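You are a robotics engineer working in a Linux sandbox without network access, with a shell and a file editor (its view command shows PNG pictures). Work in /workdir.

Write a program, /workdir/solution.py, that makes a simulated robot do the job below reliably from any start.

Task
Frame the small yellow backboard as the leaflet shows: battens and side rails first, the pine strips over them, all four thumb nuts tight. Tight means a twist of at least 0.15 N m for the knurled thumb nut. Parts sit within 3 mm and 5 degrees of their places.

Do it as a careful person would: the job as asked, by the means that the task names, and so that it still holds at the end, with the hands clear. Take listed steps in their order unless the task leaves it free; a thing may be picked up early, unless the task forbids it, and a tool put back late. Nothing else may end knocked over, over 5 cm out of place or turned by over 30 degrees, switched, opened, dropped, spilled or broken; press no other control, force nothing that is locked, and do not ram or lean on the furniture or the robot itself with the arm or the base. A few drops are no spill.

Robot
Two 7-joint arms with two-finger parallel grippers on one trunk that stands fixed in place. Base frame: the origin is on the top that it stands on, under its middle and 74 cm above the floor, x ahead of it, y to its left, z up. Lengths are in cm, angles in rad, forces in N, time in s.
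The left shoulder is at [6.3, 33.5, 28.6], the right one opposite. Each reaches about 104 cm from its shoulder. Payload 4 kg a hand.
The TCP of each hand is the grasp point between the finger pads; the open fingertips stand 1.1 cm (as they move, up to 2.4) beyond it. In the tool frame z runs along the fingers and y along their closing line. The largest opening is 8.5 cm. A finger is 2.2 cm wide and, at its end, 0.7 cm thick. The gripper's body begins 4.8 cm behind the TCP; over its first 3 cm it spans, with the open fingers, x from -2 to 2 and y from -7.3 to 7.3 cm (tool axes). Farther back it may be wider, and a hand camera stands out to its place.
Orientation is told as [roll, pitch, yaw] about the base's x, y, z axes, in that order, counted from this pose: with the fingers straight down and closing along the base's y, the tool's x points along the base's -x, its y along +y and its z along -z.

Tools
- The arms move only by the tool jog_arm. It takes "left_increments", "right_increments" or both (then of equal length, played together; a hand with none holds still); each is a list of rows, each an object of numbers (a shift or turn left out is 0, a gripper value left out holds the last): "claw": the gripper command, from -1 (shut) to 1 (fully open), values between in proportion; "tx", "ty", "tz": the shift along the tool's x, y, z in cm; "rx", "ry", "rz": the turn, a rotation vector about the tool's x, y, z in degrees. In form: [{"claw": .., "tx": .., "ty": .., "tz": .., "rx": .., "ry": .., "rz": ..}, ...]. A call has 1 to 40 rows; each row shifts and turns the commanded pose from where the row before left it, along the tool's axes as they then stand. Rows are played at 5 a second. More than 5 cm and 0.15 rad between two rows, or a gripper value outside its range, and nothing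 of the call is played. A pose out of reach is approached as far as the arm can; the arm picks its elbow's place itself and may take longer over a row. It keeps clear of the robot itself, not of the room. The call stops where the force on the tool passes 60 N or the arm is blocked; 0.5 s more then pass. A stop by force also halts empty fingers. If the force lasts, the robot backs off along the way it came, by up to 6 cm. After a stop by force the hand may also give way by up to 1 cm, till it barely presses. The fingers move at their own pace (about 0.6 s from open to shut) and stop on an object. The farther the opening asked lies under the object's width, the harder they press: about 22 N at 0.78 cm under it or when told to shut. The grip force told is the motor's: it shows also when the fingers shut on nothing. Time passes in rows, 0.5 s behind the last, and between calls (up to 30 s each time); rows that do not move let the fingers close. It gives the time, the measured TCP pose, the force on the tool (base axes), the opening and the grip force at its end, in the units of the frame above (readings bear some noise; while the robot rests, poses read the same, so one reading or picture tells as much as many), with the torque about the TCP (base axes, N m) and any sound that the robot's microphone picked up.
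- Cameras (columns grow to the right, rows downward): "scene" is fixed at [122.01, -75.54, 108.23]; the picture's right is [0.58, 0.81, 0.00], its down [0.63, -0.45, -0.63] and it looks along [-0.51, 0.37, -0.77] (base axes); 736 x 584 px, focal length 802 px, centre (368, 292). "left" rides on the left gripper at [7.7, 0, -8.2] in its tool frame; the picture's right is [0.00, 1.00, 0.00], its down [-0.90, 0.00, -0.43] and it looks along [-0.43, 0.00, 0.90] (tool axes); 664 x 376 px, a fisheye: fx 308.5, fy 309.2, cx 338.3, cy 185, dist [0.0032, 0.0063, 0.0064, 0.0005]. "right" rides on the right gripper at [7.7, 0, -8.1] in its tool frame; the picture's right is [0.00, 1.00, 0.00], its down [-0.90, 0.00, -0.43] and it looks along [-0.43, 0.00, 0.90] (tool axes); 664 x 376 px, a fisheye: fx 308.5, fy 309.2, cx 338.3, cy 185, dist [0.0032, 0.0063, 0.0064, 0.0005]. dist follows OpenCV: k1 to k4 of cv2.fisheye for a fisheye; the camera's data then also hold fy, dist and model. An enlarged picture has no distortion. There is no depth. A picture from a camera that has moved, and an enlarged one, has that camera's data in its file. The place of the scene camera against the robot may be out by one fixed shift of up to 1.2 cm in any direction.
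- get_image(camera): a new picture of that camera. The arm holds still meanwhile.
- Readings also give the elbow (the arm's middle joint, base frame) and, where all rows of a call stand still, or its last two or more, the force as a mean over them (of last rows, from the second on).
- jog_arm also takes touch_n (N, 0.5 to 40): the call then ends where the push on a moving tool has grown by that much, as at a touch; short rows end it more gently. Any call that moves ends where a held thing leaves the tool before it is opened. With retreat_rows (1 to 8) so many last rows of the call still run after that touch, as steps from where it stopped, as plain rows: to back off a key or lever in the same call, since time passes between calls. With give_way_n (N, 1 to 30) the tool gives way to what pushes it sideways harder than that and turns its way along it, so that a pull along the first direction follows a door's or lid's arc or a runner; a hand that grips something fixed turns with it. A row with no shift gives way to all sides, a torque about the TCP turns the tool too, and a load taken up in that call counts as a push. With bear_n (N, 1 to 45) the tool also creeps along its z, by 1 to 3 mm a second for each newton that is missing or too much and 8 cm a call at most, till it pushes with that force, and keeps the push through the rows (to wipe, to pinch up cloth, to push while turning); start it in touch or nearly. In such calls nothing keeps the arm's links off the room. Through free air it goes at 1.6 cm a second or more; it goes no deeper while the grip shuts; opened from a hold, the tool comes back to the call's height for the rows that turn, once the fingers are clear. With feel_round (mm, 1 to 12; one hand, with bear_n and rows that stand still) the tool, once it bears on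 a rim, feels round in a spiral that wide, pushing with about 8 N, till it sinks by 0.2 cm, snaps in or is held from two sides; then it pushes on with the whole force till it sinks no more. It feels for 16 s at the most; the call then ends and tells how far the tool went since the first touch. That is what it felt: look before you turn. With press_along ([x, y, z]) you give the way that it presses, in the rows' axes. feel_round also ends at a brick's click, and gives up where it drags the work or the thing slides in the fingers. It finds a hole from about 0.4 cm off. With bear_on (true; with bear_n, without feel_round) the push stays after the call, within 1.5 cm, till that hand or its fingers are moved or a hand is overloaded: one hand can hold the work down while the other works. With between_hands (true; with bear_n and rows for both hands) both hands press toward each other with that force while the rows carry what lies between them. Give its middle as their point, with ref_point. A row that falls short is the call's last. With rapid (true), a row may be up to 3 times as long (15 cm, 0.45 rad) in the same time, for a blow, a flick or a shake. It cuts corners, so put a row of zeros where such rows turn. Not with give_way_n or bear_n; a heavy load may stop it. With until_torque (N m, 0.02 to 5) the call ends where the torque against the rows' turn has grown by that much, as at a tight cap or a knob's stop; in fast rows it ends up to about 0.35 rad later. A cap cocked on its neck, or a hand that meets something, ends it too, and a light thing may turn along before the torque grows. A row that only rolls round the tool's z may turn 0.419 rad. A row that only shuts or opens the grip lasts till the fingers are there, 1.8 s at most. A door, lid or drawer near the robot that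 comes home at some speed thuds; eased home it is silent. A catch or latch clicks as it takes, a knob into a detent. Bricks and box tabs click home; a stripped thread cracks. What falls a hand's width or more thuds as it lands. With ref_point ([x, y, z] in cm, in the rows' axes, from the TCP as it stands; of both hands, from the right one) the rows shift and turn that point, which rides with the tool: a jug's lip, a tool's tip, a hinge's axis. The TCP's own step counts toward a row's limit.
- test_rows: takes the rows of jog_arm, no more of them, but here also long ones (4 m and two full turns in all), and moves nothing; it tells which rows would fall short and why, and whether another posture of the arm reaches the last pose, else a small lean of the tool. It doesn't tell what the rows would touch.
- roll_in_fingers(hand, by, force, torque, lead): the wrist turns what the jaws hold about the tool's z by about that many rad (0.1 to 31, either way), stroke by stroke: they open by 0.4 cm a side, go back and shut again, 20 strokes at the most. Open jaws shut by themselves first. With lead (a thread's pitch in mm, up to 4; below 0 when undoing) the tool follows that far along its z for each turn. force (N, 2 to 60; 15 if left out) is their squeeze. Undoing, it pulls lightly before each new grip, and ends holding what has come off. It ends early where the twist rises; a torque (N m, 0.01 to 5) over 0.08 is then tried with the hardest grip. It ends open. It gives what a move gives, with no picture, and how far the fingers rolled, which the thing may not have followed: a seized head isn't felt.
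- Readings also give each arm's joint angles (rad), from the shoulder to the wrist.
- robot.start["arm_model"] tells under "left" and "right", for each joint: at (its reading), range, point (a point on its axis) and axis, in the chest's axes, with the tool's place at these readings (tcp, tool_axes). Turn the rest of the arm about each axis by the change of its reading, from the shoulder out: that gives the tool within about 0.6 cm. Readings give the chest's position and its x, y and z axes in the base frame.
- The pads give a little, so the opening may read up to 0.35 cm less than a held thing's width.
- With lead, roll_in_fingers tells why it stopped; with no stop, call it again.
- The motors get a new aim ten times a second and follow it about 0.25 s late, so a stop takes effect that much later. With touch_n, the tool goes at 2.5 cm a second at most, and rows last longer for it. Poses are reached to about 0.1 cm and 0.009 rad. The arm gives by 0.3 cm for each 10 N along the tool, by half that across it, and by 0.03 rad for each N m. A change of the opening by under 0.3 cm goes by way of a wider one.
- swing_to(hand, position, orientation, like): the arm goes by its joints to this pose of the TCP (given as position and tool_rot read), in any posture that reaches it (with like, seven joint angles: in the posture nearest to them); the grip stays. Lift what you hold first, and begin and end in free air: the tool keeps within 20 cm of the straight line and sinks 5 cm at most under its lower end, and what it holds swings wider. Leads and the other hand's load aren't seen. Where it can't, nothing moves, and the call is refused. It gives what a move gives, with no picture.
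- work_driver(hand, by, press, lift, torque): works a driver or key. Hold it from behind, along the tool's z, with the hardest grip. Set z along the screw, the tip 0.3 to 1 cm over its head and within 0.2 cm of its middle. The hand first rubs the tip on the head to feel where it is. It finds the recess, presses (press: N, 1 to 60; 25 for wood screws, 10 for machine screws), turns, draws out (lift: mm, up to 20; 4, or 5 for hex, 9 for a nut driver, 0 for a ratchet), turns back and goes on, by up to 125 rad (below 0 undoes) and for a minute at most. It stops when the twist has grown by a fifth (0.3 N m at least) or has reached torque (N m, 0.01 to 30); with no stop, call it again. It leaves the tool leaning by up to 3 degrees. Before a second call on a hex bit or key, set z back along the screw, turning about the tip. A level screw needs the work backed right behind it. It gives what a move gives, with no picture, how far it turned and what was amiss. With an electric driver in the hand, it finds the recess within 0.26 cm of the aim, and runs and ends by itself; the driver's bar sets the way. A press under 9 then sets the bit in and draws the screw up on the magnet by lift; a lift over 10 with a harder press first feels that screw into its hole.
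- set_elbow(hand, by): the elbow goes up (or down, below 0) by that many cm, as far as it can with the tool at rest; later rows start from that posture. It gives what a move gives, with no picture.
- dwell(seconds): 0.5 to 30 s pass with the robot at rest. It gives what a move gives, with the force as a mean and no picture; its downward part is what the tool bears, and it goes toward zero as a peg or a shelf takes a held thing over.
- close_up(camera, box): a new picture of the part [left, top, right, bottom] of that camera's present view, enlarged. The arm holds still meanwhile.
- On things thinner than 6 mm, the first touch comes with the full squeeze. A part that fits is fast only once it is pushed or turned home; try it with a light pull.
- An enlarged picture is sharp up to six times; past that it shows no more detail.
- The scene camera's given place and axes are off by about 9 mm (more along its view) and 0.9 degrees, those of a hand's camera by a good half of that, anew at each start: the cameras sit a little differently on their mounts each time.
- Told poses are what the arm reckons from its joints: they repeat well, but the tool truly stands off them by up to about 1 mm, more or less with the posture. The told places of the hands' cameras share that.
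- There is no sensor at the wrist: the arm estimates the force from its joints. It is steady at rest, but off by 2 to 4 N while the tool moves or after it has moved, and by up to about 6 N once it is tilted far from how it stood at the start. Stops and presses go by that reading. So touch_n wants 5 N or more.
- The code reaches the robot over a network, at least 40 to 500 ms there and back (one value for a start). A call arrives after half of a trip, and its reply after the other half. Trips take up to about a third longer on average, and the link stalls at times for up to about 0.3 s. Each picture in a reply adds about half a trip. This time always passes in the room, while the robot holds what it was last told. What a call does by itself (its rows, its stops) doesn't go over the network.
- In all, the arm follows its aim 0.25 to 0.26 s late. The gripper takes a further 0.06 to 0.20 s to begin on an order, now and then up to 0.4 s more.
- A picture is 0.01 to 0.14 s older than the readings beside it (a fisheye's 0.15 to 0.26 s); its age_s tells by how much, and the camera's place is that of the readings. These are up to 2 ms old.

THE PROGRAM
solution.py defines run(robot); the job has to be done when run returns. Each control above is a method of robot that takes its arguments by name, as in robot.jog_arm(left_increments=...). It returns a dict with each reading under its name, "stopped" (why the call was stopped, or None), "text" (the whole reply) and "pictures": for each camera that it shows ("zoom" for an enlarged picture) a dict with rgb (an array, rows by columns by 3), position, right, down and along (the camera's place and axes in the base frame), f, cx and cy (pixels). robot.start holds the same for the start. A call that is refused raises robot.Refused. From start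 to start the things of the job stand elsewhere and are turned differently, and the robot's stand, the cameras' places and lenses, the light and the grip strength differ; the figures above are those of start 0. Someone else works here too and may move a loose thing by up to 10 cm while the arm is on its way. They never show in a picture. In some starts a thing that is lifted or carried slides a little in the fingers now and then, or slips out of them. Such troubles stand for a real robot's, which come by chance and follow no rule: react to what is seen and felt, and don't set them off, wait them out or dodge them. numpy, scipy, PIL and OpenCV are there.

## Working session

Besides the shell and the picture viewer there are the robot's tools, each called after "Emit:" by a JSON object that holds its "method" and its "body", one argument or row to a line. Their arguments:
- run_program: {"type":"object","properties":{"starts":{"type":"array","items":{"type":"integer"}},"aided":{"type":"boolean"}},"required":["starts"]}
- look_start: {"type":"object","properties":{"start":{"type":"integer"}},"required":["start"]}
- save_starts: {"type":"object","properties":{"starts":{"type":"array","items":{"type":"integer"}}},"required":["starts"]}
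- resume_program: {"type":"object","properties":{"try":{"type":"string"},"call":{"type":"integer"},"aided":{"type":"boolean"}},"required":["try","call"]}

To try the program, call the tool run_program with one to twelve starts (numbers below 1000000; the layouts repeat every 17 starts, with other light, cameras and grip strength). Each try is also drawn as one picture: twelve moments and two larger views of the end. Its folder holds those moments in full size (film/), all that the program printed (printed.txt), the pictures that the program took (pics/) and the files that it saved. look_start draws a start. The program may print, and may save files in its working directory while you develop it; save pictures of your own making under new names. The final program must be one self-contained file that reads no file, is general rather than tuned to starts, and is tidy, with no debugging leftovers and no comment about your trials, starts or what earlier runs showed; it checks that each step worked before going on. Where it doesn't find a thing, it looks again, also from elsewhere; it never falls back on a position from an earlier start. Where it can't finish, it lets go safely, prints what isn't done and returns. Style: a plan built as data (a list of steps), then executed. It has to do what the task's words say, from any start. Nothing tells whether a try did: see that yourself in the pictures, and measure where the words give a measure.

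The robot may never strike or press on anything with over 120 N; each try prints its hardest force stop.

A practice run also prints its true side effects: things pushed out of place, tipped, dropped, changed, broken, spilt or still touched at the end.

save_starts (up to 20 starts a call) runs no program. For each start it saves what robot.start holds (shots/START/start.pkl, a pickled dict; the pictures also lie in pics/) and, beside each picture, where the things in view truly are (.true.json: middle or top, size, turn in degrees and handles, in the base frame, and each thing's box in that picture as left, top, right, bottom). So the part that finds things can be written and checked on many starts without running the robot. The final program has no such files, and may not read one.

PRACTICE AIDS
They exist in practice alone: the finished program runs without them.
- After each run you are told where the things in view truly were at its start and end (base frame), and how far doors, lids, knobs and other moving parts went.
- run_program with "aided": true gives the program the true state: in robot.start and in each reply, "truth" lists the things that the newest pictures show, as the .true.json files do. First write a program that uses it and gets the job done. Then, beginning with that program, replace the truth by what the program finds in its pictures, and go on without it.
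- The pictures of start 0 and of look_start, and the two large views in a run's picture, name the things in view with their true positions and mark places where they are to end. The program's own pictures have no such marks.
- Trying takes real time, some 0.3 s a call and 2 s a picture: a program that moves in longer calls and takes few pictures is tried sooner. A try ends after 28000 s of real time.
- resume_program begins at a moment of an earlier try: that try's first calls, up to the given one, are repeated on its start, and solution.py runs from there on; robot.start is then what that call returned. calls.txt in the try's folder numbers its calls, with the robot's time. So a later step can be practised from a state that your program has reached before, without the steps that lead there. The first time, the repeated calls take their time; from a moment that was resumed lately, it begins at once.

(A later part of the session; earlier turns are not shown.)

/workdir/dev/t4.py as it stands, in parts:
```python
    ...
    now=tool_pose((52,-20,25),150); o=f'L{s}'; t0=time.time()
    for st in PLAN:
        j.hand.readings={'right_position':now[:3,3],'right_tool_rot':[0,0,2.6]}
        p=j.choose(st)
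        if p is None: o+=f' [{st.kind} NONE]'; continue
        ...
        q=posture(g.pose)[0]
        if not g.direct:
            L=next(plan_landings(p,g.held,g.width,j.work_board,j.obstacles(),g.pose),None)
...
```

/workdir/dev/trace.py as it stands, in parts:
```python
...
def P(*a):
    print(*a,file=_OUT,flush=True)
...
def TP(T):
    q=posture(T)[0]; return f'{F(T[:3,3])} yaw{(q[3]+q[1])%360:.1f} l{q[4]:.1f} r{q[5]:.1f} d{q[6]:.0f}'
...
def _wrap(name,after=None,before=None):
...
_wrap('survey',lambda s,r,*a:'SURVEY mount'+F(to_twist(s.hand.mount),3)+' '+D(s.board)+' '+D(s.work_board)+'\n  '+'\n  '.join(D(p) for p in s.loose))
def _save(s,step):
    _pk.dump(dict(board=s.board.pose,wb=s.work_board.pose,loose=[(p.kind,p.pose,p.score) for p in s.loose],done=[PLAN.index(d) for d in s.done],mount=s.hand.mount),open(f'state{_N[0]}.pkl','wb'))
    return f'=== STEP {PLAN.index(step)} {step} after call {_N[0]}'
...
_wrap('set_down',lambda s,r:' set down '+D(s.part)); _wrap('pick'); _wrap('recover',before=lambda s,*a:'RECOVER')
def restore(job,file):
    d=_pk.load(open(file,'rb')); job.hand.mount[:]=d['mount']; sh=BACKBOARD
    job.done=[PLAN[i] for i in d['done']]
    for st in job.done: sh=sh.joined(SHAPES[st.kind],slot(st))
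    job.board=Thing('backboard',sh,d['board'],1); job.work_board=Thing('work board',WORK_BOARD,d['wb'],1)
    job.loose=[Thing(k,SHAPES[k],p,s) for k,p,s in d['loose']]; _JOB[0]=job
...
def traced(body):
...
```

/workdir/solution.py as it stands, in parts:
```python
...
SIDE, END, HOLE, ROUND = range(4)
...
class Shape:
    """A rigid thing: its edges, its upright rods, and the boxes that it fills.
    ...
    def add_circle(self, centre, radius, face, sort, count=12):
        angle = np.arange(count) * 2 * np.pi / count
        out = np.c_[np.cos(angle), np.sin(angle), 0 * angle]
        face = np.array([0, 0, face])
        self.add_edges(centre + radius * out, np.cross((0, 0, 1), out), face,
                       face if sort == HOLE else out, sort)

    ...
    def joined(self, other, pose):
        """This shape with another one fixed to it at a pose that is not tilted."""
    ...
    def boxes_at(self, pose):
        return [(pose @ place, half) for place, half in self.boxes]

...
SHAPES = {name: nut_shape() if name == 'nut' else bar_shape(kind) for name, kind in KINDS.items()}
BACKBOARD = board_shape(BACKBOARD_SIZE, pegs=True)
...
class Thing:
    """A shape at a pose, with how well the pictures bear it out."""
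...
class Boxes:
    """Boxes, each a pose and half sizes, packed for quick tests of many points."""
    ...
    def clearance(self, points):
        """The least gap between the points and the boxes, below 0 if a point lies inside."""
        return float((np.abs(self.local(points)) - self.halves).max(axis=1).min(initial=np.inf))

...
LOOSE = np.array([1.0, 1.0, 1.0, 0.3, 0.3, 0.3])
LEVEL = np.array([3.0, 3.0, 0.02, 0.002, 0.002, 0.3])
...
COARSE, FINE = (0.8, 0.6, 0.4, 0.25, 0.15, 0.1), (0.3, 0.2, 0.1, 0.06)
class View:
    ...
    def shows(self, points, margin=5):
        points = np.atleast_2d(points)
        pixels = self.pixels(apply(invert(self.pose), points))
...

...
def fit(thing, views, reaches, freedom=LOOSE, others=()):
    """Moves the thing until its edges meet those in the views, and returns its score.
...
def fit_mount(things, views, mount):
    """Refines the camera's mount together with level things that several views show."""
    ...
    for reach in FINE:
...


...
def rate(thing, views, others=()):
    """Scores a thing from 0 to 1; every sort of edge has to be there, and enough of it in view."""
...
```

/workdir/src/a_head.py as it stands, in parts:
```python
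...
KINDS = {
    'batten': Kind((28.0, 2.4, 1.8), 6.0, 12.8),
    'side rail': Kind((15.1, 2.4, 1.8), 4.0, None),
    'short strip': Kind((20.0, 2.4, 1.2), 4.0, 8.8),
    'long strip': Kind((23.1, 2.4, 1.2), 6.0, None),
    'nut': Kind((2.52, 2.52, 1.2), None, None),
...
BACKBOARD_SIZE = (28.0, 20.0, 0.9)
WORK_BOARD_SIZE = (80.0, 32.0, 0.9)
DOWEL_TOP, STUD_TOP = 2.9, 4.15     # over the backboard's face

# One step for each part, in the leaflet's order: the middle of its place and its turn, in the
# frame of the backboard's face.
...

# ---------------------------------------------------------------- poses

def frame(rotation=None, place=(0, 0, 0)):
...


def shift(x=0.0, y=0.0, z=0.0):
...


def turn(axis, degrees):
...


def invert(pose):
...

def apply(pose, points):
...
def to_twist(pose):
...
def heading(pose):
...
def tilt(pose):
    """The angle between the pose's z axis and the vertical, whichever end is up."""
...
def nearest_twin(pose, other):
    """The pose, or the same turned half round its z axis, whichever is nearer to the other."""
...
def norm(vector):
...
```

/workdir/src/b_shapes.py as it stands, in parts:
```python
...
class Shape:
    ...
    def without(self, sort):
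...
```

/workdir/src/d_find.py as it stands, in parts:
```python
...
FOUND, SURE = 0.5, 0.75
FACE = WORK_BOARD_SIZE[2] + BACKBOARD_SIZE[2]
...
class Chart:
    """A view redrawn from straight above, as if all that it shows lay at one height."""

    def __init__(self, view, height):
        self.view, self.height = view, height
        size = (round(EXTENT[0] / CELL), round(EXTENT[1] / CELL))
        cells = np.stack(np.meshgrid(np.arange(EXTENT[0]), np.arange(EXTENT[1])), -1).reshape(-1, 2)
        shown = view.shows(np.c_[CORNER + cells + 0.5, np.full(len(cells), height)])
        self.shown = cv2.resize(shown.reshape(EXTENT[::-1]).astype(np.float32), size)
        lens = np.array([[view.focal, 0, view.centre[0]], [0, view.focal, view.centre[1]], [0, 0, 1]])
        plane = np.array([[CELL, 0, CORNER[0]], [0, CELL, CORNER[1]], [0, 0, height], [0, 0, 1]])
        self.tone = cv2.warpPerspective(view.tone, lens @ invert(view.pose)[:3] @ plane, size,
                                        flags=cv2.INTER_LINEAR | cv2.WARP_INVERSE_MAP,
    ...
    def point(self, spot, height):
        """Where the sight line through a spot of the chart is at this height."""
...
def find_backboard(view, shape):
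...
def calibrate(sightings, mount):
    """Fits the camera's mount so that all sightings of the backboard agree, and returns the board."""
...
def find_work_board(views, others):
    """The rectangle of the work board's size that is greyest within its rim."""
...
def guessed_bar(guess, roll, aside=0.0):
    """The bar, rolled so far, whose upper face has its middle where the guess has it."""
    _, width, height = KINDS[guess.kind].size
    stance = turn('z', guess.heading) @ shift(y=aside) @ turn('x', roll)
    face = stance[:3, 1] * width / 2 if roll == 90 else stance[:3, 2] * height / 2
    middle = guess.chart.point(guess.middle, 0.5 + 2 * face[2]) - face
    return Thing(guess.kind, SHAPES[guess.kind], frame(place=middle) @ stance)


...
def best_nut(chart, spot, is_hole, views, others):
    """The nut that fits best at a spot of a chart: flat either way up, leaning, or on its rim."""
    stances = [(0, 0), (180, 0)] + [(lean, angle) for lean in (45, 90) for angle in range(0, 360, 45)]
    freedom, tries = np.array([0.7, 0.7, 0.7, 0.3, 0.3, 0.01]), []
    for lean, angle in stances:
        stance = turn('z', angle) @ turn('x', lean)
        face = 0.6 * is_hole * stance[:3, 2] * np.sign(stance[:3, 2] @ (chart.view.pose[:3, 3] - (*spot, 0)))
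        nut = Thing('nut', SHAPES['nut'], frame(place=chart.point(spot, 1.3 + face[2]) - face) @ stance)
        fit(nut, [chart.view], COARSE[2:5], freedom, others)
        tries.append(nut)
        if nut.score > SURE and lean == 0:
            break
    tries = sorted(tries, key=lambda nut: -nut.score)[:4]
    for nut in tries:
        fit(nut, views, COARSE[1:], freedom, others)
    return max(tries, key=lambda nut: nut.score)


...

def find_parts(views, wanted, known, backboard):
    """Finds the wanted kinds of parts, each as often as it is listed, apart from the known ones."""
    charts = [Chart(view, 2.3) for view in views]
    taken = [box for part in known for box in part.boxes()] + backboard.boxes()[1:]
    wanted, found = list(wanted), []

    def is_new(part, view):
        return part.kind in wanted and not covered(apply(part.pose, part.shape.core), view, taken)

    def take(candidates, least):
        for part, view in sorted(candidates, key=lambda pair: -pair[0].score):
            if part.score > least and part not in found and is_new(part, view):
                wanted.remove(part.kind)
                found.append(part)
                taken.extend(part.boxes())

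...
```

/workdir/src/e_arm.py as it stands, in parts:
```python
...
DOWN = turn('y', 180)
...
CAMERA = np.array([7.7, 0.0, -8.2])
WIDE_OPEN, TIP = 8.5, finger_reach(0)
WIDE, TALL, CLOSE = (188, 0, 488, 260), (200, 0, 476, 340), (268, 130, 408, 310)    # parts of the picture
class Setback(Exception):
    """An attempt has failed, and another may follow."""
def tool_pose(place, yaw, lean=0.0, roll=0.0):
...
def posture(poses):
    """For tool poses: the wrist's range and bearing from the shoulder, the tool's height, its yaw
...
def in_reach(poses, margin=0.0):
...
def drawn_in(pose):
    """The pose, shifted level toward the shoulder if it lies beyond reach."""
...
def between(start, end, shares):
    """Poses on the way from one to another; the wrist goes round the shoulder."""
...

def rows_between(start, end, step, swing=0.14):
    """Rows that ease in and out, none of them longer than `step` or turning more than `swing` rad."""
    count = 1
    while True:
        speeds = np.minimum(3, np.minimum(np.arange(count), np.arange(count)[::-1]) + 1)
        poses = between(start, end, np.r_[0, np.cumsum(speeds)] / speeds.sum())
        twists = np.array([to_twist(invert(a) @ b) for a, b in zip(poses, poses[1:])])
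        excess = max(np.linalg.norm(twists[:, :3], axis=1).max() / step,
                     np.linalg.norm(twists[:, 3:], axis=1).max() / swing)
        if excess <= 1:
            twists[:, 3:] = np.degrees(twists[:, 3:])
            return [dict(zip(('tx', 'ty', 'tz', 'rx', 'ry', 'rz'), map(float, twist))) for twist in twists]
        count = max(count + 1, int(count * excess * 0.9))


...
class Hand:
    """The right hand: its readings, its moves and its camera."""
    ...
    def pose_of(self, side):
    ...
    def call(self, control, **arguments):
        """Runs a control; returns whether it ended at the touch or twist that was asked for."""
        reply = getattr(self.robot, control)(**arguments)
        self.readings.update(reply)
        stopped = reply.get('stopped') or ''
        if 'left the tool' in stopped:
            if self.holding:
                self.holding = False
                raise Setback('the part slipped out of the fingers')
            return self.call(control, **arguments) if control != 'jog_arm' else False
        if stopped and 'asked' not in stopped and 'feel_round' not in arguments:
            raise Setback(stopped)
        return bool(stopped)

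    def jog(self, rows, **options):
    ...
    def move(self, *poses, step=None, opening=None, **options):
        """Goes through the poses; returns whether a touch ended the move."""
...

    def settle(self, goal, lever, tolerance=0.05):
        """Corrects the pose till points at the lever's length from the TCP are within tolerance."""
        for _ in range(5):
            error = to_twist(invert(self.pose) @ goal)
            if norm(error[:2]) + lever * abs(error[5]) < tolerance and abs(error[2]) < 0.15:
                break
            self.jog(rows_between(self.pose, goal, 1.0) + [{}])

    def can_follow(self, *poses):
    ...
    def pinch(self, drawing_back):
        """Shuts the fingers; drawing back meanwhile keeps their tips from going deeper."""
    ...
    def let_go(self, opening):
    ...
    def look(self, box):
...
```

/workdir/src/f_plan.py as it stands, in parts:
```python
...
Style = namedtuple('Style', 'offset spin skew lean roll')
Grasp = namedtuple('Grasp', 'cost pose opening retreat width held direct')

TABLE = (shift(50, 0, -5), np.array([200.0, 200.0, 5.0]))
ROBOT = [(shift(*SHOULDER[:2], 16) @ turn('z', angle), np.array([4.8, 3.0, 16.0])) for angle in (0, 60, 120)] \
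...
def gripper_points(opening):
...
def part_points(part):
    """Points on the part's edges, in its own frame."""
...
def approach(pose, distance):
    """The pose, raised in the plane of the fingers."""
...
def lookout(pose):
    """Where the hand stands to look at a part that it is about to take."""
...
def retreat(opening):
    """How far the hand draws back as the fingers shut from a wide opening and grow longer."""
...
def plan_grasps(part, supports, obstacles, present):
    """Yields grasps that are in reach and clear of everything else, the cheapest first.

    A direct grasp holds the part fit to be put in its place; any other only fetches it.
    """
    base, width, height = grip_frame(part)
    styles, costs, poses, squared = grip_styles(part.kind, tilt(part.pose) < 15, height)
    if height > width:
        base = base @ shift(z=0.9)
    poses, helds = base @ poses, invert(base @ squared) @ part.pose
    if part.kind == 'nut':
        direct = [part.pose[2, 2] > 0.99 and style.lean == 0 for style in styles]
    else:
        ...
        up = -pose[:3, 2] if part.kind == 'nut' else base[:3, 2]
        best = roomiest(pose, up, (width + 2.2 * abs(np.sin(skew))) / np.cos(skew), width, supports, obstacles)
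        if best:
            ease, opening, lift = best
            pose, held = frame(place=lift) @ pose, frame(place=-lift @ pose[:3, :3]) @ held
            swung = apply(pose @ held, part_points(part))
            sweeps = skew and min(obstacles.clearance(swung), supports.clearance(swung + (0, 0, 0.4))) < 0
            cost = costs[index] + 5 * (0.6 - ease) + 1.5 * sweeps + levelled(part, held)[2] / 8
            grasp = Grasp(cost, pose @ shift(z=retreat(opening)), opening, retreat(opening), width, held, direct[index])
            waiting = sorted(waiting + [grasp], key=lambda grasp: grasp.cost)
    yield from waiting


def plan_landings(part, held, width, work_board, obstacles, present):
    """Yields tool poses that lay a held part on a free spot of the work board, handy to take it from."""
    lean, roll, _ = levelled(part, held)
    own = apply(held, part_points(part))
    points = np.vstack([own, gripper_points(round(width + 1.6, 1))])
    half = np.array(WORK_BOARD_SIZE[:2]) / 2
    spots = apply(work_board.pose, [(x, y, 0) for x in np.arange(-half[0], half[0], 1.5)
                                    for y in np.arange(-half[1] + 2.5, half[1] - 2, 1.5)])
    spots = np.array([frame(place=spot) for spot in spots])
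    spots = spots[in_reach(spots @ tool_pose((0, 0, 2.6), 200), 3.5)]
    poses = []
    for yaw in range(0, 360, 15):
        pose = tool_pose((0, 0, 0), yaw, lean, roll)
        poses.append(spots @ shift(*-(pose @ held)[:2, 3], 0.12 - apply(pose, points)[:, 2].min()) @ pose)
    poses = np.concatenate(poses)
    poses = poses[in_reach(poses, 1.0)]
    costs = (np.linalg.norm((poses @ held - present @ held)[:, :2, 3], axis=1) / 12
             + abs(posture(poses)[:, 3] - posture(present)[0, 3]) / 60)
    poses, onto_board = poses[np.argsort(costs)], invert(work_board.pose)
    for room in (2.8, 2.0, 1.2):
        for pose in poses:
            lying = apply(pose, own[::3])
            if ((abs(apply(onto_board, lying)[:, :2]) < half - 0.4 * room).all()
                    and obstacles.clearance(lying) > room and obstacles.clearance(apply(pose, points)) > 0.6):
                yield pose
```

```bash
cd /workdir; python3 - <<'EOF'
def sub(f,a,b,n=1):
    s=open(f).read(); assert a in s,(f,a); open(f,'w').write(s.replace(a,b,n))
A='src/a_head.py'
s=open(A).read()
i=s.index("# One step for each part"); j=s.index("# ---------------------------------------------------------------- poses")
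s=s[:i]+'''# The steps in the leaflet's order.  Each names what is done to a part, and the middle and the turn
# of the part's place in the frame of the backboard's face.
Step = namedtuple('Step', 'action kind x y z turn')
CORNERS = [(x, y) for y in (8.8, -8.8) for x in (-12.8, 12.8)]
PLAN = (
    [Step('fit', 'batten', 0.0, y, 0.9, 0) for y in (8.8, -8.8)]
    + [Step('fit', 'side rail', x, 0.0, 0.9, 90) for x in (-12.8, 12.8)]
    + [Step('fit', 'short strip', x, 0.0, 2.4, 90) for x in (-12.8, 12.8)]
    + [Step('fit', 'long strip', 0.0, y, 2.4, 0) for y in (8.8, -8.8)]
    + [Step('fit', 'nut', x, y, 3.6, 0) for x, y in CORNERS]
    + [Step('tighten', 'nut', x, y, 3.6, 0) for x, y in CORNERS]
)


'''+s[j:]
open(A,'w').write(s)

D='src/d_find.py'
sub(D,'''    """A view redrawn from straight above, as if all that it shows lay at one height."""

    def __init__(self, view, height):
        self.view, self.height = view, height''','''    """A view redrawn from straight above, as if all that it shows lay at one height."""

    def __init__(self, view, height):
        self.view, self.height, self.floor = view, height, height - 1.8''')
sub(D,"guess.chart.point(guess.middle, 0.5 + 2 * face[2])","guess.chart.point(guess.middle, guess.chart.floor + 2 * face[2])")
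sub(D,"chart.point(spot, 1.3 + face[2])","chart.point(spot, chart.floor + 0.8 + face[2])")
sub(D,'''def find_parts(views, wanted, known, backboard):
    """Finds the wanted kinds of parts, each as often as it is listed, apart from the known ones."""
    charts = [Chart(view, 2.3) for view in views]''','''def find_parts(views, wanted, known, backboard, height):
    """Finds the wanted kinds of parts, each as often as it is listed, apart from the known ones.

    Their tops are sought at about the given height.
    """
    charts = [Chart(view, height) for view in views]''')
sub(D,"if part.score > least and part not in found and is_new(part, view):","if part.score > least and -0.2 < part.place[2] < 9 and part not in found and is_new(part, view):")

E='src/e_arm.py'
sub(E,'''def rows_between(start, end, step, swing=0.14):
    """Rows that ease in and out, none of them longer than `step` or turning more than `swing` rad."""
    count = 1
    while True:
        speeds = np.minimum(3, np.minimum(np.arange(count), np.arange(count)[::-1]) + 1)
        poses = between(start, end, np.r_[0, np.cumsum(speeds)] / speeds.sum())
        twists = np.array([to_twist(invert(a) @ b) for a, b in zip(poses, poses[1:])])
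        excess = max(np.linalg.norm(twists[:, :3], axis=1).max() / step,
                     np.linalg.norm(twists[:, 3:], axis=1).max() / swing)
        if excess <= 1:
            twists[:, 3:] = np.degrees(twists[:, 3:])
            return [dict(zip(('tx', 'ty', 'tz', 'rx', 'ry', 'rz'), map(float, twist))) for twist in twists]
        count = max(count + 1, int(count * excess * 0.9))
''','''def twists_through(poses):
    return np.array([to_twist(invert(a) @ b) for a, b in zip(poses, poses[1:])])


def rows_through(poses):
    """One row for each step from a pose to the next."""
    return [dict(zip(('tx', 'ty', 'tz', 'rx', 'ry', 'rz'), np.r_[twist[:3], np.degrees(twist[3:])].tolist()))
            for twist in twists_through(poses)]


def rows_between(start, end, step, swing=0.14):
    """Rows that ease in and out, none of them longer than `step` or turning more than `swing` rad."""
    count = 1
    while True:
        speeds = np.minimum(3, np.minimum(np.arange(count), np.arange(count)[::-1]) + 1)
        poses = between(start, end, np.r_[0, np.cumsum(speeds)] / speeds.sum())
        excess = (np.linalg.norm(twists_through(poses).reshape(-1, 2, 3), axis=2) / (step, swing)).max()
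        if excess <= 1:
            return rows_through(poses)
        count = max(count + 1, int(count * excess * 0.9))
''')
sub(E,"    def settle(self, goal, lever, tolerance=0.05):",'''    def rise(self, height, step=1.5):
        self.move(shift(z=height) @ self.pose, step=step)

    def bear_down(self, force, rows, **options):
        self.jog([{}] * rows, bear_n=force, press_along=(-self.pose[2, :3]).tolist(), **options)

    def settle(self, goal, lever, tolerance=0.05):''')

F='src/f_plan.py'
sub(F,"'cost pose opening retreat width held direct'","'cost pose opening width held'")
sub(F,"""    A direct grasp holds the part fit to be put in its place; any other only fetches it.
""","""    A direct grasp, which holds the part fit to be put in its place, costs less than one that only
    fetches it.  A grasp's pose is the tool's before the fingers shut.
""")
sub(F,"""            grasp = Grasp(cost, pose @ shift(z=retreat(opening)), opening, retreat(opening), width, held, direct[index])
            waiting = sorted(waiting + [grasp], key=lambda grasp: grasp.cost)""","""            grasp = Grasp(cost, pose @ shift(z=retreat(opening)), opening, width, held)
            if in_reach(grasp.pose)[0]:
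                waiting = sorted(waiting + [grasp], key=lambda grasp: grasp.cost)""")
sub(F,"def plan_landings(",'''def is_handy(part, held):
    """Whether a part that is held like this can be put in its place."""
    if part.kind == 'nut':
        level = held[2, 2] < -0.99 and abs(held[0, 3]) < 0.5
    else:
        level = tilt(held) < 14 and abs(held[1, 2]) < 0.07 and abs(held[0, 3]) < 3.2
    tips = (apply(invert(held), gripper_points(2.4))[:, 2] * -np.sign(held[2, 2])).min()
    half = KINDS[part.kind].size[2] / 2
    return level and -half < tips < half - 0.35


def plan_landings(''')
EOF
cat > src/g_job.py <<'EOF'

# ---------------------------------------------------------------- the job

# Where the camera stands to look the table over: place, yaw, lean.
SURVEY = [((52, -28, 38), 90, 0), ((34, -20, 45), 180, 0), ((22, -8, 42), 270, 0), ((52, -7, 36), 270, 0),
          ((58, -21, 43), 180, 10), ((85, -19, 43), 190, 22), ((80, -30, 40), 130, 25)]
HOME, HOME_JOINTS = [52, -26, 30], [0.15, 0.45, 0, 1.4, 0, 1.3, -1.7]
LEFT_PARK = (32, 14, 42)
ATTEMPTS = 7
GUARD = 9.0         # the push (N) that ends a move which should touch nothing
TIGHT = 0.28        # the twist (N m) that the nuts get
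PITCH = 1.0         # of their thread (mm)
STUD = Shape()
STUD.rods.append((0, 0, 0.3, -0.95, -0.15))
STUD.add_circle(np.zeros(3), 0.2, 1, ROUND, 16)


def viewpoint(place, yaw, lean):
    return drawn_in(tool_pose(place, yaw, lean) @ frame(place=-CAMERA))


def slot(step):
    """A part's place in the backboard's frame."""
    return shift(step.x, step.y, step.z) @ turn('z', step.turn)


def engagement(step):
    """How far over its place a part first meets its pegs."""
    kind = KINDS[step.kind]
    return (STUD_TOP if kind.stud_holes or step.kind == 'nut' else DOWEL_TOP) - step.z + kind.size[2] / 2


def handiest(poses):
    """The pose that leaves the last joint most room, with the camera away from the leaflet."""
    return min(poses, key=lambda pose: abs(posture(pose)[0, 3] - 130))


def upright(place):
    return handiest([tool_pose(place, yaw) for yaw in range(0, 360, 5)])


class Job:
    def __init__(self, robot):
        self.hand = Hand(robot)
        self.board = self.work_board = None
        self.loose, self.done = [], []
        self.part = self.held = self.width = None   # the part in the hand, its pose there, its width

    # ---- what stands where

    def supports(self):
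        return Boxes([TABLE] + (self.work_board.boxes() + self.board.boxes()[:1] if self.work_board else []))

    def obstacles(self, but=None):
        """The pegs, the parts, the robot's own trunk, and the slope where the leaflet stands."""
        if self.work_board is None:
            return Boxes(ROBOT)
        leaflet = (self.work_board.pose @ shift(y=WORK_BOARD_SIZE[1] / 2 + 3.5) @ turn('x', -18) @ shift(0, 6, 13),
                   np.array([30.0, 6.0, 15.0]))
        boxes = [box for part in self.loose if part is not but for box in part.boxes()[:4]]
        return Boxes(boxes + self.board.boxes()[1:] + ROBOT + [leaflet])

    def occluders(self, but=None):
        things = [thing for thing in self.loose + [self.board] if thing is not but and thing.score > 0]
        return [box for thing in things for box in thing.boxes()] + ROBOT

    def missing(self):
        kinds = [step.kind for step in PLAN if step.action == 'fit' and step not in self.done]
        for part in self.loose + ([self.part] if self.hand.holding else []):
            if part.score > 0 and part.kind in kinds:
                kinds.remove(part.kind)
        return kinds

    def rest(self, part, views):
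        """Lays the part's pose level on what is under it, if the views agree with that as well."""
        _, width, height = KINDS[part.kind].size
        if tilt(part.pose) < 35:
            roll = 180 * (part.kind == 'nut' and part.pose[2, 2] < 0)
        elif tilt(part.pose) > 70 and part.kind != 'nut':
            roll, height = 90, width
        else:
            return
        lying = apply(part.pose, part.shape.core)
        floor = 0.0
        for board, size in ((self.work_board, WORK_BOARD_SIZE), (self.board, BACKBOARD_SIZE)):
            beyond = (abs(apply(invert(board.pose), lying)[:, :2]) - np.array(size[:2]) / 2).max(axis=1)
            if beyond[len(beyond) // 2] < 0:
                floor = board.place[2]
            elif beyond.min() < 1.0:
                return
        eye = views[-1].pose[:3, 3]
        place = eye + (part.place - eye) * (floor + height / 2 - eye[2]) / (part.place[2] - eye[2])
        level = Thing(part.kind, part.shape, frame(place=place) @ turn('z', heading(part.pose)) @ turn('x', roll))
        freedom = np.array([3, 0.04, 3, 0.002, 0.3, 0.002]) if roll == 90 else LEVEL * (1, 1, 2, 1, 1, 1)
        if fit(level, views, FINE, freedom, self.occluders(part)) > part.score - 0.05:
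            part.pose, part.score = level.pose, level.score

    def search(self, views, height=2.3):
        """Seeks the missing parts in the views; each one found replaces a doubted one."""
        known = [part for part in self.loose if part.score > 0]
        found = find_parts(views, self.missing(), known, self.board, height) if self.missing() else []
        for part in found:
            doubted = [old for old in self.loose if old.score == 0 and old.kind == part.kind]
            if doubted:
                self.loose.remove(min(doubted, key=lambda old: norm(old.place - part.place)))
            self.loose.append(part)
            self.rest(part, views)
        return found

    def recheck(self, parts, views):
        """Measures the parts anew, and doubts those that are no longer where they were."""
        for part in parts:
            fresh = Thing(part.kind, part.shape, part.pose)
            if fit(fresh, views, COARSE, LOOSE * (1, 1, 1, 0.4, 0.4, 1), self.occluders(part)) > FOUND + 0.1:
                part.pose, part.score = fresh.pose, fresh.score
                self.rest(part, views)
            else:
                part.score = 0

    def survey(self, attempt=0):
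        """Looks the whole table over, at each attempt from other places, and finds everything anew."""
        aside = (0, 0, 0) if attempt == 0 else ((attempt % 3 - 1) * 3, 3 * (-1) ** attempt, -3)
        twist = 15 * (-1) ** attempt * (attempt > 0)
        self.raise_elbow()
        views = []
        for place, yaw, lean in SURVEY:
            self.travel(viewpoint(np.add(place, aside), yaw + twist, lean), WIDE_OPEN)
            views.append(self.hand.look(WIDE))
        if self.board is None:
            sightings = [(view, find_backboard(view, BACKBOARD)) for view in views]
            sightings = [(view, board) for view, board in sightings if board and board.score > 0.7]
            if len(sightings) < 2:
                raise Setback('the backboard was not found')
            self.board = calibrate(sightings, self.hand.mount)
            rate(self.board, views)
        elif not self.refit_board(views):
            self.find_board(views)
        self.work_board = self.work_board or find_work_board(views, self.board.boxes() + ROBOT)
        if self.work_board is None:
            raise Setback('the work board was not found')
        self.loose = []
        for height in (2.3, 4.0, 6.0):
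            self.search(views, height)
        if not self.done:
            fit_mount([self.board] + [part for part in self.loose if tilt(part.pose) < 0.5], views, self.hand.mount)

    def refit_board(self, views):
        board = Thing('backboard', self.board.shape, self.board.pose)
        if fit(board, views, COARSE, LEVEL * (1, 1, 3, 1, 1, 1), self.occluders(self.board)) > FOUND:
            self.board = board
        return self.board is board

    def find_board(self, views):
        boards = [board for board in (find_backboard(view, self.board.shape) for view in views) if board]
        if not boards:
            raise Setback('the backboard was not found')
        best = max(boards, key=lambda board: board.score)
        level = shift(*best.place[:2], FACE) @ turn('z', heading(best.pose))
        self.board.pose = nearest_twin(level, self.board.pose)
        self.refit_board(views)

    def overlook(self):
        """Measures the backboard from above, and seeks it if it has been moved."""
        yaw = np.clip(heading(self.hand.pose @ DOWN) % 360, 80, 280)
        place = self.board.place + (0, 0, 33) + 9 * tool_pose((0, 0, 0), yaw)[:3, 0]
        self.travel(viewpoint(place, yaw, 0), None if self.hand.holding else WIDE_OPEN)
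        view = self.hand.look(WIDE)
        if self.hand.holding:
            view.gripper += self.part.shape.boxes_at(self.hand.pose @ self.held)
        if not self.refit_board([view]):
            self.find_board([view])
        return view

    def sight(self, step):
        """The step's part if it is on its pegs, and how far its highest end stands over its place."""
        nut = step.kind == 'nut'
        view = self.overlook() if step.action == 'fit' else None
        place = self.board.pose @ slot(step)
        if nut:
            self.travel(upright(place[:3, 3]) @ shift(-1.5, 0, -6.5), WIDE_OPEN)
            view = self.hand.look(CLOSE)
        stances = [(0, 0), (0.6, 0)] if nut else [(0, 0), (-1.2, 0), (0.8, -3), (0.8, 3), (engagement(step), 0)]
        tries = [Thing(step.kind, SHAPES[step.kind], place @ shift(z=z) @ turn('y', pitch)) for z, pitch in stances]
        for part in tries:
            if fit(part, [view], COARSE[1:], LOOSE * (1, 1, 1, 0.1, 0.2, 0.3), self.occluders()) > 0.85:
                break
        part = max(tries, key=lambda part: part.score)
        error = to_twist(invert(place) @ part.pose)
        if part.score < 0.6 or norm(error[:2]) > 0.7 or error[2] < -0.5 or norm(error[3:]) > 0.2:
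            return None, None
        return part, error[2] + abs(error[4]) * KINDS[step.kind].size[0] / 2

    # ---- moving about

    def travel(self, goal, opening=None):
        """Goes to the goal, no higher over things than it takes to keep clear of them."""
        start = self.hand.pose
        points = gripper_points(round(max(self.hand.opening, opening or 0), 1))[::2]
        if self.hand.holding:
            points = np.vstack([points, apply(self.held, part_points(self.part))])
        around = self.supports(), self.obstacles()

        def room(pose):
            return min(boxes.clearance(apply(pose, points)) for boxes in around)

        need = min(1.0, room(start) - 0.1, room(goal) - 0.1)
        for height in min(start[2, 3], goal[2, 3]) + np.array([0, 1.5, 3, 4.5, 6, 8, 11, 15, 20, 30]):
            ends = [drawn_in(shift(z=height - pose[2, 3]) @ pose) if height > pose[2, 3] + 0.01 else pose
                    for pose in (start, goal)]
            count = int(5 + norm(goal[:3, 3] - start[:3, 3]) / 2 + abs(np.diff(posture(ends)[:, 3])[0]) / 8)
            if all(room(pose) > need for pose in between(*ends, np.linspace(0, 1, count))):
                break
        route = [pose for pose in ends if pose is not start and pose is not goal]
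        self.hand.move(*route, goal, opening=opening)
        if norm(self.hand.pose[:3, 3] - goal[:3, 3]) > 0.6:
            self.hand.move(goal)
        if norm(self.hand.pose[:3, 3] - goal[:3, 3]) > 2.0:
            raise Setback('the arm fell short')

    def swing_home(self):
        self.hand.call('swing_to', hand='right', position=HOME, orientation=[0, 0, np.pi / 2], like=HOME_JOINTS)

    def raise_elbow(self):
        """Brings the arm back to its usual posture if the elbow has wandered aside."""
        if abs(self.hand.readings['right_joint angles'][2]) > 0.9:
            self.travel(tool_pose(HOME, 90))
            self.swing_home()

    def get_ready(self):
        """Parks the left hand high up beside the leaflet and brings the right one over the work."""
        hand = self.hand
        hand.call('jog_arm', **{
            side + '_increments': [{'tz': float(hand.pose_of(side)[2, 3] - height) / 8}] * 8
            for side, height in (('left', 40), ('right', 38))})
        left = hand.pose_of('left')
        way = left[:3, :3].T @ (LEFT_PARK - left[:3, 3])
        count = int(norm(way) / 4) + 1
        hand.call('jog_arm', left_increments=[dict(zip(('tx', 'ty', 'tz'), map(float, way / count)))] * count)
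        self.swing_home()

    def free_hand(self):
        """Lays down what the hand holds, and draws it up from the work."""
        hand = self.hand
        if hand.holding:
            self.set_down()
        elif hand.pose[2, 3] < 12:
            hand.let_go(max(hand.opening, 3.4))
            hand.move(approach(hand.pose, 5), step=1.5)

    # ---- taking a part

    def grasps(self, part):
        return plan_grasps(part, self.supports(), self.obstacles(part), self.hand.pose)

    def grasp_for(self, part):
        for grasp in itertools.islice(self.grasps(part), 25):
            if self.hand.can_follow(lookout(grasp.pose), approach(grasp.pose, 3), grasp.pose):
                return grasp
        raise Setback(f'there is no way to take the {part.kind}')

    def choose(self, step):
        """The part of the step's kind that is handiest to take."""
        place = apply(self.board.pose, (step.x, step.y, 0))
        options = []
        for part in self.loose:
            if part.kind == step.kind and part.score > 0:
                options += [(grasp.cost + norm(part.place - place) / 30, part)
                            for grasp in itertools.islice(self.grasps(part), 1)]
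        if not options:
            raise Setback(f'no {step.kind} can be taken')
        return min(options, key=lambda option: option[0])[1]

    def look_closely(self, part, pose):
        """Measures the part from over a grasp pose; returns it, or the one found in its stead."""
        self.travel(lookout(pose), WIDE_OPEN)
        views = [self.hand.look(TALL)]
        if part.kind == 'nut' and tilt(part.pose) > 8:
            pivot = frame(place=part.place)
            twists = (-70, 70) if posture(pose)[0, 3] > 180 else (70, -70)
            others = [shift(z=4) @ pivot @ turn('z', twist) @ invert(pivot) @ lookout(pose) for twist in twists]
            for other in [other for other in others if in_reach(other)[0]][:1]:
                self.travel(other)
                views.append(self.hand.look(TALL))
        near = [other for other in self.loose if other is part
                or other.score > 0 and Boxes(other.boxes()).clearance([part.place]) < 5
                and views[0].shows(apply(other.pose, other.shape.core)).mean() > 0.7]
        self.recheck(near, views)
        for other in [part] + self.search(views):
            if other.kind == part.kind and other.score > 0:
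                return other
        raise Setback(f'the {part.kind} is no longer where it was')

    def pick(self, part):
        """Takes the part, lifts it, and looks how it lies in the fingers."""
        hand, looked_from = self.hand, None
        self.raise_elbow()
        for _ in range(4):
            grasp = self.grasp_for(part)
            if looked_from is not None and norm(looked_from[:3, 3] - grasp.pose[:3, 3]) < 4:
                break
            looked_from = grasp.pose
            part = self.look_closely(part, grasp.pose)
        self.travel(approach(grasp.pose, 3.0), grasp.opening)
        hand.settle(approach(grasp.pose, 3.0), 0, 0.08 if part.kind == 'nut' else 0.15)
        if hand.move(grasp.pose, step=0.6, touch_n=GUARD) and hand.pose[2, 3] > grasp.pose[2, 3] + 0.4:
            raise Setback(f'the fingers met something on the way to the {part.kind}')
        self.held = invert(hand.pose) @ grasp.pose @ grasp.held
        hand.pinch(retreat(grasp.opening) > 0)
        if hand.opening < grasp.width - 0.6:
            raise Setback(f'the fingers missed the {part.kind}')
        self.loose.remove(part)
        self.part, self.width, hand.holding = part, grasp.width, True
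        hand.rise(1.2, step=0.3)
        hand.rise(1.8, step=0.8)
        self.measure_held(hand.look(CLOSE if part.kind == 'nut' else TALL))

    def measure_held(self, view):
        """Finds the part in the fingers again, in case it has slid; returns it if it is seen."""
        kind, tool = self.part.kind, self.hand.pose
        if self.hand.opening < 0.6:
            self.hand.holding = False
            raise Setback(f'the {kind} slipped out of the fingers')
        if kind == 'nut':
            freedom = np.array([0.4, 0.4, 0.3, 0.1, 0.1, 0.01])
            starts = [move @ self.held for move in (np.eye(4), shift(-0.5), shift(0.5), shift(z=0.5))]
            starts += [frame(place=self.held[:3, 3]) @ turn('y', pitch) @ frame(self.held[:3, :3])
                       for pitch in (-20, 20, -45, 45)]
        else:
            freedom = np.array([0.6, 0.15, 0.4, 0.02, 0.08, 0.02])
            starts = [turn('y', pitch) @ self.held for pitch in (0, -10, 10)]
            starts += [self.held @ shift(slide) for slide in sorted(np.r_[-10:0, 1:11], key=abs)]
        tries = []
        for start in starts:
            part = Thing(kind, self.part.shape.without(END), tool @ start)
            if fit(part, [view], COARSE[1:] + FINE[-1:], freedom) > 0.8 and not tries:
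                break
            tries.append(part)
        else:
            part = max(tries, key=lambda part: rate(Thing(kind, self.part.shape, part.pose), [view]) + part.score
                       - 0.03 * norm(part.place - tries[0].place))
        if part.score < 0.6:
            return None
        self.held = invert(tool) @ part.pose
        return part

    def set_down(self):
        """Lays the held part flat on a free spot of the work board."""
        hand, part = self.hand, self.part
        landings = plan_landings(part, self.held, self.width, self.work_board, self.obstacles(), hand.pose)
        pose = next((pose for pose in itertools.islice(landings, 0, 200, 10)
                     if hand.can_follow(shift(z=3) @ pose, pose)), None)
        if pose is None:
            raise Setback(f'there is no room to lay the {part.kind} down')
        self.travel(shift(z=2.5) @ pose)
        hand.move(pose, step=0.5, touch_n=6.0)
        lying = hand.pose @ self.held
        hand.let_go(hand.opening + 1.4)
        hand.move(hand.pose @ shift(z=-3.0), shift(z=2) @ hand.pose @ shift(z=-3.0), step=1.0)
        part.pose = shift(*lying[:2, 3], WORK_BOARD_SIZE[2] + KINDS[part.kind].size[2] / 2) @ turn('z', heading(lying))
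        self.loose.append(part)

    def take(self, step):
        """Ends with a part for the step in the hand, gripped fit to be put in its place."""
        self.pick(self.choose(step))
        for _ in range(4):
            if is_handy(self.part, self.held):
                return
            self.set_down()
            self.pick(self.part)
        raise Setback(f'the {step.kind} does not come to lie flat')

    # ---- putting a part in its place

    def seats(self, step):
        """The tool's poses that hold the part in its place, one for each way round."""
        place = self.board.pose @ slot(step)
        held = self.held if self.held[2, 2] < 0 else self.held @ turn('x', 180)
        return [place @ turn('z', angle) @ invert(held) for angle in range(0, 360, 5 if step.kind == 'nut' else 180)]

    def line_up(self, step):
        """Looks at the held part and its pegs in one picture; returns the tool's pose for its place."""
        hand, nut = self.hand, step.kind == 'nut'
        rise = STUD_TOP + 1.0 - step.z + KINDS[step.kind].size[2] / 2
        for _ in range(3):
            inward = self.board.pose[:3, :3] @ np.array([-step.x, -step.y, 0]) / np.hypot(step.x, step.y)
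            seat = handiest(self.seats(step))
            self.travel(frame(place=(0, 0, rise) + (-1.8 * seat[:3, 0] if nut else 3.6 * inward)) @ seat)
            view = hand.look(CLOSE if nut else TALL)
            part = self.measure_held(view)
            if part is None or not is_handy(part, self.held):
                raise Setback(f'the {step.kind} has shifted in the fingers')
            if nut:
                expected = self.board.pose @ shift(step.x, step.y, STUD_TOP)
                thing = Thing('stud', STUD, expected)
                fit(thing, [view], FINE, np.array([0.3, 0.3, 0.03, 0.002, 0.002, 0.01]), part.boxes())
            else:
                expected = self.board.pose
                thing = Thing('backboard', self.board.shape, expected)
                fit(thing, [view], COARSE[2:], np.array([0.3, 0.3, 0.1, 0.002, 0.002, 0.004]),
                    part.boxes() + self.occluders(self.board))
            self.last=thing
            if thing.score > (0.2 if nut else 0.4) and norm(thing.place - expected[:3, 3]) < 0.4:
                seat = max(self.seats(step), key=lambda pose: pose[:3, 0] @ seat[:3, 0])
                return thing.pose @ invert(expected) @ seat
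            self.overlook()
        raise Setback('the pegs are not seen where they should be')

    def hover(self, step, lever, tolerance):
        """Brings the held part just over its pegs; returns the tool's height for its place."""
        hand, seat = self.hand, self.line_up(step)
        above = shift(z=engagement(step) + 0.4) @ seat
        hand.move(shift(z=hand.pose[2, 3] - above[2, 3]) @ above, above, step=0.8)
        hand.settle(above, lever, tolerance)
        return seat[2, 3]

    def press_home(self, step, floor):
        """Pushes the held bar down till the tool is at this height; returns whether it is on its pegs.

        A bar that goes between two others is shaken lengthwise while its ends pass their edges.
        """
        hand, kind = self.hand, KINDS[step.kind]
        along = (self.board.pose @ slot(step))[:3, 0]
        for _ in range(3):
            gap, sways, poses = hand.pose[2, 3] - floor, itertools.cycle((0.3, 0, -0.3, 0)), [hand.pose]
            height = gap
            while height > -0.2:
                between_edges = kind.stud_holes is None and abs(height - kind.size[2]) < 0.4
                height -= 0.07 if between_edges else 0.3
                poses.append(frame(place=between_edges * next(sways) * along + (0, 0, height - gap)) @ poses[0])
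            hand.jog(rows_through(poses), touch_n=15.0)
            if hand.pose[2, 3] - floor > 0.3:
                hand.bear_down(18.0, 8, feel_round=3.0)
            if hand.pose[2, 3] - floor < 0.3:
                break
        return hand.pose[2, 3] - floor < engagement(step) - 0.45

    def release(self):
        self.hand.let_go(3.9)
        self.hand.rise(4.0)

    def slide_on(self, step):
        """Pushes the held bar down over its pegs and lets go of it."""
        kind = KINDS[step.kind]
        for _ in range(3):
            if self.press_home(step, self.hover(step, kind.stud_holes or kind.dowel_holes, 0.06)):
                return self.release()
            self.hand.rise(1.2, step=0.5)
        raise Setback(f'the {step.kind} does not go over its pegs')

    def press_again(self, step, bar):
        """Grips a bar that hangs on its pegs and pushes it down."""
        hand = self.hand
        reach = TIP + 0.4 - KINDS[step.kind].size[2] / 2
        pose = handiest([tool_pose(bar.place + (0, 0, reach), heading(bar.pose) + half) for half in (0, 180)])
        self.travel(shift(z=4) @ pose, 4.4)
        hand.move(pose, step=0.6, touch_n=GUARD)
        hand.pinch(False)
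        self.press_home(step, hand.pose[2, 3] - bar.place[2] + self.board.place[2] + step.z)
        self.release()

    def run_down(self, step):
        """Turns the nut between the fingers down its stud till it is tight, and lets go of it."""
        hand = self.hand
        hand.holding = False
        for _ in range(6):
            if hand.call('roll_in_fingers', hand='right', by=31, force=15, torque=TIGHT, lead=PITCH):
                return self.release()
            if hand.opening < 2.6:
                break
            hand.move(tool_pose((*hand.pose[:2, 3], self.board.place[2] + step.z + TIP - 0.1),
                                heading(hand.pose @ DOWN)), step=0.5)
        raise Setback('the nut does not get tight')

    def screw_on(self, step):
        """Sets the held nut on its stud and turns it down."""
        hand = self.hand
        for _ in range(3):
            floor = self.hover(step, 0, 0.04)
            hand.bear_down(5.0, 6)
            if hand.pose[2, 3] - floor > engagement(step) - 0.15:
                hand.bear_down(8.0, 5, feel_round=3.0)
            if 0.3 < hand.pose[2, 3] - floor < engagement(step) - 0.15:
                return self.run_down(step)
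            hand.rise(floor + engagement(step) + 1.0 - hand.pose[2, 3], step=0.5)
        raise Setback('the nut does not go onto its stud')

    def tighten(self, step, nut):
        """Grips a nut that is on its stud and turns it on."""
        pose = upright(nut.place + (0, 0, TIP - 0.3))
        self.travel(shift(z=2.5) @ pose, 4.2)
        self.hand.settle(shift(z=2.5) @ pose, 0, 0.1)
        self.hand.move(pose, step=0.6, touch_n=GUARD)
        self.run_down(step)

    # ---- the steps

    def carry_out(self, step, attempt):
        """One attempt at a step.  After a failed one, the part may be anywhere, in its place too."""
        nut, part = step.kind == 'nut', None
        if attempt:
            self.free_hand()
        if step.action == 'tighten':
            if attempt:
                self.overlook()
            part, _ = self.sight(step)
            if part is None:
                raise Setback('the nut is not on its stud')
            self.tighten(step, part)
        else:
            if attempt and self.work_board:
                part, _ = self.sight(step)
            if part is None:
                if attempt or self.work_board is None:
                    self.survey(attempt)
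                self.take(step)
                (self.screw_on if nut else self.slide_on)(step)
        for _ in range(3):
            part, gap = self.sight(step)
            if part is None:
                break
            if gap < (0.3 if nut else 0.65):
                return
            (self.tighten if nut else self.press_again)(step, part)
        raise Setback(f'the {step.kind} does not sit in its place')

    def see_to(self, step):
        """Tries a step till it has worked; returns whether it has."""
        for attempt in range(ATTEMPTS):
            try:
                self.carry_out(step, attempt)
            except Setback as setback:
                print(f'{step.action} {step.kind}: {setback}')
                continue
            if step.action == 'fit':
                self.board.shape = self.board.shape.joined(SHAPES[step.kind], slot(step))
            self.done.append(step)
            return True
        return False

    def withdraw(self):
        """Leaves the hand empty and clear of the work."""
        for _ in range(3):
            try:
                self.free_hand()
                self.travel(tool_pose(HOME, 90), WIDE_OPEN)
                return
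            except Setback as setback:
                print(f'withdrawing: {setback}')


def run(robot):
    job = Job(robot)
    try:
        job.get_ready()
        all(job.see_to(step) for step in PLAN)
    except Setback as setback:
        print(f'getting ready: {setback}')
    job.withdraw()
    left = [f'{step.action} {step.kind}' for step in PLAN if step not in job.done]
    print('Not done: ' + ', '.join(left) if left else 'The backboard is framed and all four nuts are tight.')
EOF
python3 - <<'EOF'
def sub(f,a,b,n=1):
    s=open(f).read(); assert a in s,(f,a); open(f,'w').write(s.replace(a,b,n))
sub('src/e_arm.py',"""        reply = getattr(self.robot, control)(**arguments)
""","""        try:
            reply = getattr(self.robot, control)(**arguments)
        except self.robot.Refused as refusal:
            raise Setback(f'{control} was refused: {refusal}') from refusal
""")
T='dev/trace.py'
s=open(T).read()
i=s.index("def _save"); j=s.index("def restore")
s=s[:i]+'''def _save(s,step,attempt):
    if s.work_board: _pk.dump(dict(board=s.board.pose,wb=s.work_board.pose,loose=[(p.kind,p.pose,p.score) for p in s.loose],done=[PLAN.index(d) for d in s.done],mount=s.hand.mount),open(f'state{_N[0]}.pkl','wb'))
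    return f'=== STEP {PLAN.index(step)} {step.action} {step.kind} attempt {attempt} after call {_N[0]}'
_wrap('carry_out',before=_save)
def _H(s): return F(s.held[:3,3])+' rot'+F(np.degrees(to_twist(nearest_twin(s.held@(DOWN if s.held[2,2]<0 else np.eye(4)),np.eye(4)))[3:]),1)
_wrap('grasp_for',lambda s,g,p:f' grasp {D(p)} -> c{g.cost:.1f} {TP(g.pose)} o{g.opening} skew{(heading(g.pose@g.held)-heading(p.pose)+90)%180-90:.0f} x{g.held[0,3]:.1f}')
_wrap('recheck',lambda s,r,ps,v:' recheck '+'; '.join(D(p) for p in ps))
_wrap('search',lambda s,r,*v:' search '+'; '.join(D(p) for p in r)+' missing '+str(s.missing()))
_wrap('measure_held',lambda s,r,v:' held '+_H(s)+(f' s{r.score:.2f}' if r else ' UNSEEN')+f' handy={is_handy(s.part,s.held)}',lambda s,v:' held before '+_H(s))
_wrap('line_up',lambda s,r,st:' line_up '+TP(r)+' vs board '+F(handiest(s.seats(st))[:3,3])+f' s{s.last.score:.2f}')
_wrap('overlook',lambda s,r:' overlook '+D(s.board))
_wrap('sight',lambda s,r,st:' SIGHT '+D(r[0])+f' gap{r[1]:.2f} err'+F(to_twist(invert(s.board.pose@slot(st))@r[0].pose),2) if r[0] else ' SIGHT none')
_wrap('set_down',lambda s,r:' set down '+D(s.part)); _wrap('pick'); _wrap('press_again',before=lambda *a:' PRESS AGAIN')
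'''+s[j:]
s=s.replace("for st in job.done: sh=","for st in job.done[:12]: sh=")
open(T,'w').write(s)
EOF
cat > dev/x2.py <<'EOF'
def _body(robot):
    job=Job(robot); job.get_ready(); job.survey()
    far=max([p for p in job.loose if p.kind!='nut'],key=lambda p:p.place[0]); near=min([p for p in job.loose if p.kind!='nut'],key=lambda p:p.place[0])
    todo=[far]+([near] if near.place[0]<14 else [])+[p for p in job.loose if p.kind=='nut' and (tilt(p.pose)>8 or p.place[0]<16)]
    for part in todo:
        P('=== FETCH',D(part),'after call',_N[0])
        try:
            job.pick(part)
            for i in range(4):
                h=is_handy(job.part,job.held); job.set_down()
                if h or part.kind!='nut': break
                job.pick(job.part)
            print('ok',part.kind,i)
        except Setback as e:
            print(part.kind,e); job.free_hand()
run=traced(_body)
EOF
dev/build.sh dev/trace.py dev/x2.py; python3 -m pyflakes solution.py 2>&1 | head; cd dev; sed -i 's/if not g.direct:/if not is_handy(p,g.held) or g.cost>2:/; s/for st in PLAN:/for st in PLAN[:12]:/; s/        p=j.choose(st)/        try: p=j.choose(st)\n        except Setback: p=None/' t4.py; python3 t4.py 2 4 6 7 8 9 15 16 3 11
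```

```text
python3.13: No module named pyflakes
L2 sh(82 c4.1 x0 y90 l-0 r-10 sk0 o4.2>74,-18) lo(10 c9.0 x0 y266 l-20 r-0 sk-5 o3.2>24,-10) lo(92 c12.1 x7 y149 l48 r-11 sk49 o7.6>74,-20) 5s
L4 sh(82 c4.1 x0 y96 l-0 r-10 sk0 o4.2>74,-22) lo(D c1.0 o4.2) lo(97 c5.7 x1 y147 l57 r-10 sk9 o4.2>74,-18) 0s
L6 sh(D c1.1 o4.2) sh(82 c4.1 x0 y90 l-0 r-10 sk0 o4.2>74,-18) lo(98 c12.1 x1 y215 l60 r0 sk-65 o8.5>74,-24) 0s
L7 sh(83 c4.1 x0 y89 l-0 r-10 sk0 o4.2>74,-22) lo(9 c4.2 x0 y265 l-20 r-10 sk-3 o4.2>28,-14) lo(92 c8.6 x3 y212 l53 r-17 sk-29 o5.8>74,-18) nu(47 c4.1 x0 y90 l-33 r0 sk0 o3.2>48,-30) nu(42 c4.4 x0 y90 l-30 r0 sk0 o4.3>34,-28) 1s
L8 sh(23 c3.0 x0 y275 l-20 r0 sk0 o4.2>32,-18) sh(82 c4.1 x0 y90 l-0 r-10 sk0 o4.2>72,-17) lo(98 c7.4 x1 y158 l56 r4 sk30 o5.8>74,-20) 0s
L9 sh(82 c4.1 x0 y90 l-0 r-10 sk0 o4.2>74,-18) lo(11 c4.1 x0 y255 l-19 r5 sk-3 o4.2>24,-10) lo(93 c5.0 x1 y227 l36 r4 sk-6 o4.2>74,-18) nu(63 c2.7 x0 y270 l37 r0 sk0 o4.3>63,-30) nu(28 c3.2 x0 y135 l-10 r0 sk0 o4.3>34,-28) nu(47 c4.4 x0 y90 l-30 r0 sk0 o4.3>34,-28) 1s
L15 sh(96 c11.4 x1 y168 l53 r4 sk55 o8.5>73,-21) lo(17 c3.4 x2 y270 l-20 r0 sk0 o4.2>29,-15) lo(88 c7.2 x1 y247 l50 r0 sk-30 o5.8>33,-18) nu(40 c2.8 x0 y90 l-24 r0 sk0 o4.3>39,-31) 1s
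L16 sh(82 c4.1 x0 y90 l-0 r-10 sk0 o4.2>74,-18) lo(D c1.0 o4.2) lo(94 c9.4 x1 y151 l54 r7 sk35 o6.3>74,-20) 0s
L3 sh(82 c4.1 x0 y90 l-0 r-10 sk0 o4.2>74,-18) lo(88 c7.8 x1 y241 l40 r0 sk-40 o6.8>74,-18) nu(42 c2.8 x0 y90 l-31 r0 sk0 o4.3>42,-30) nu(62 c4.5 x0 y90 l-30 r0 sk0 o4.3>75,-30) 0s
L11 sh(86 c5.9 x0 y83 l-20 r-10 sk-13 o4.0>74,-20) lo(D c1.0 o4.2) lo(90 c7.6 x1 y241 l60 r0 sk-30 o5.8>74,-20) nu(11 c4.1 x0 y180 l55 r0 sk0 o4.3>18,-6) 0s
```

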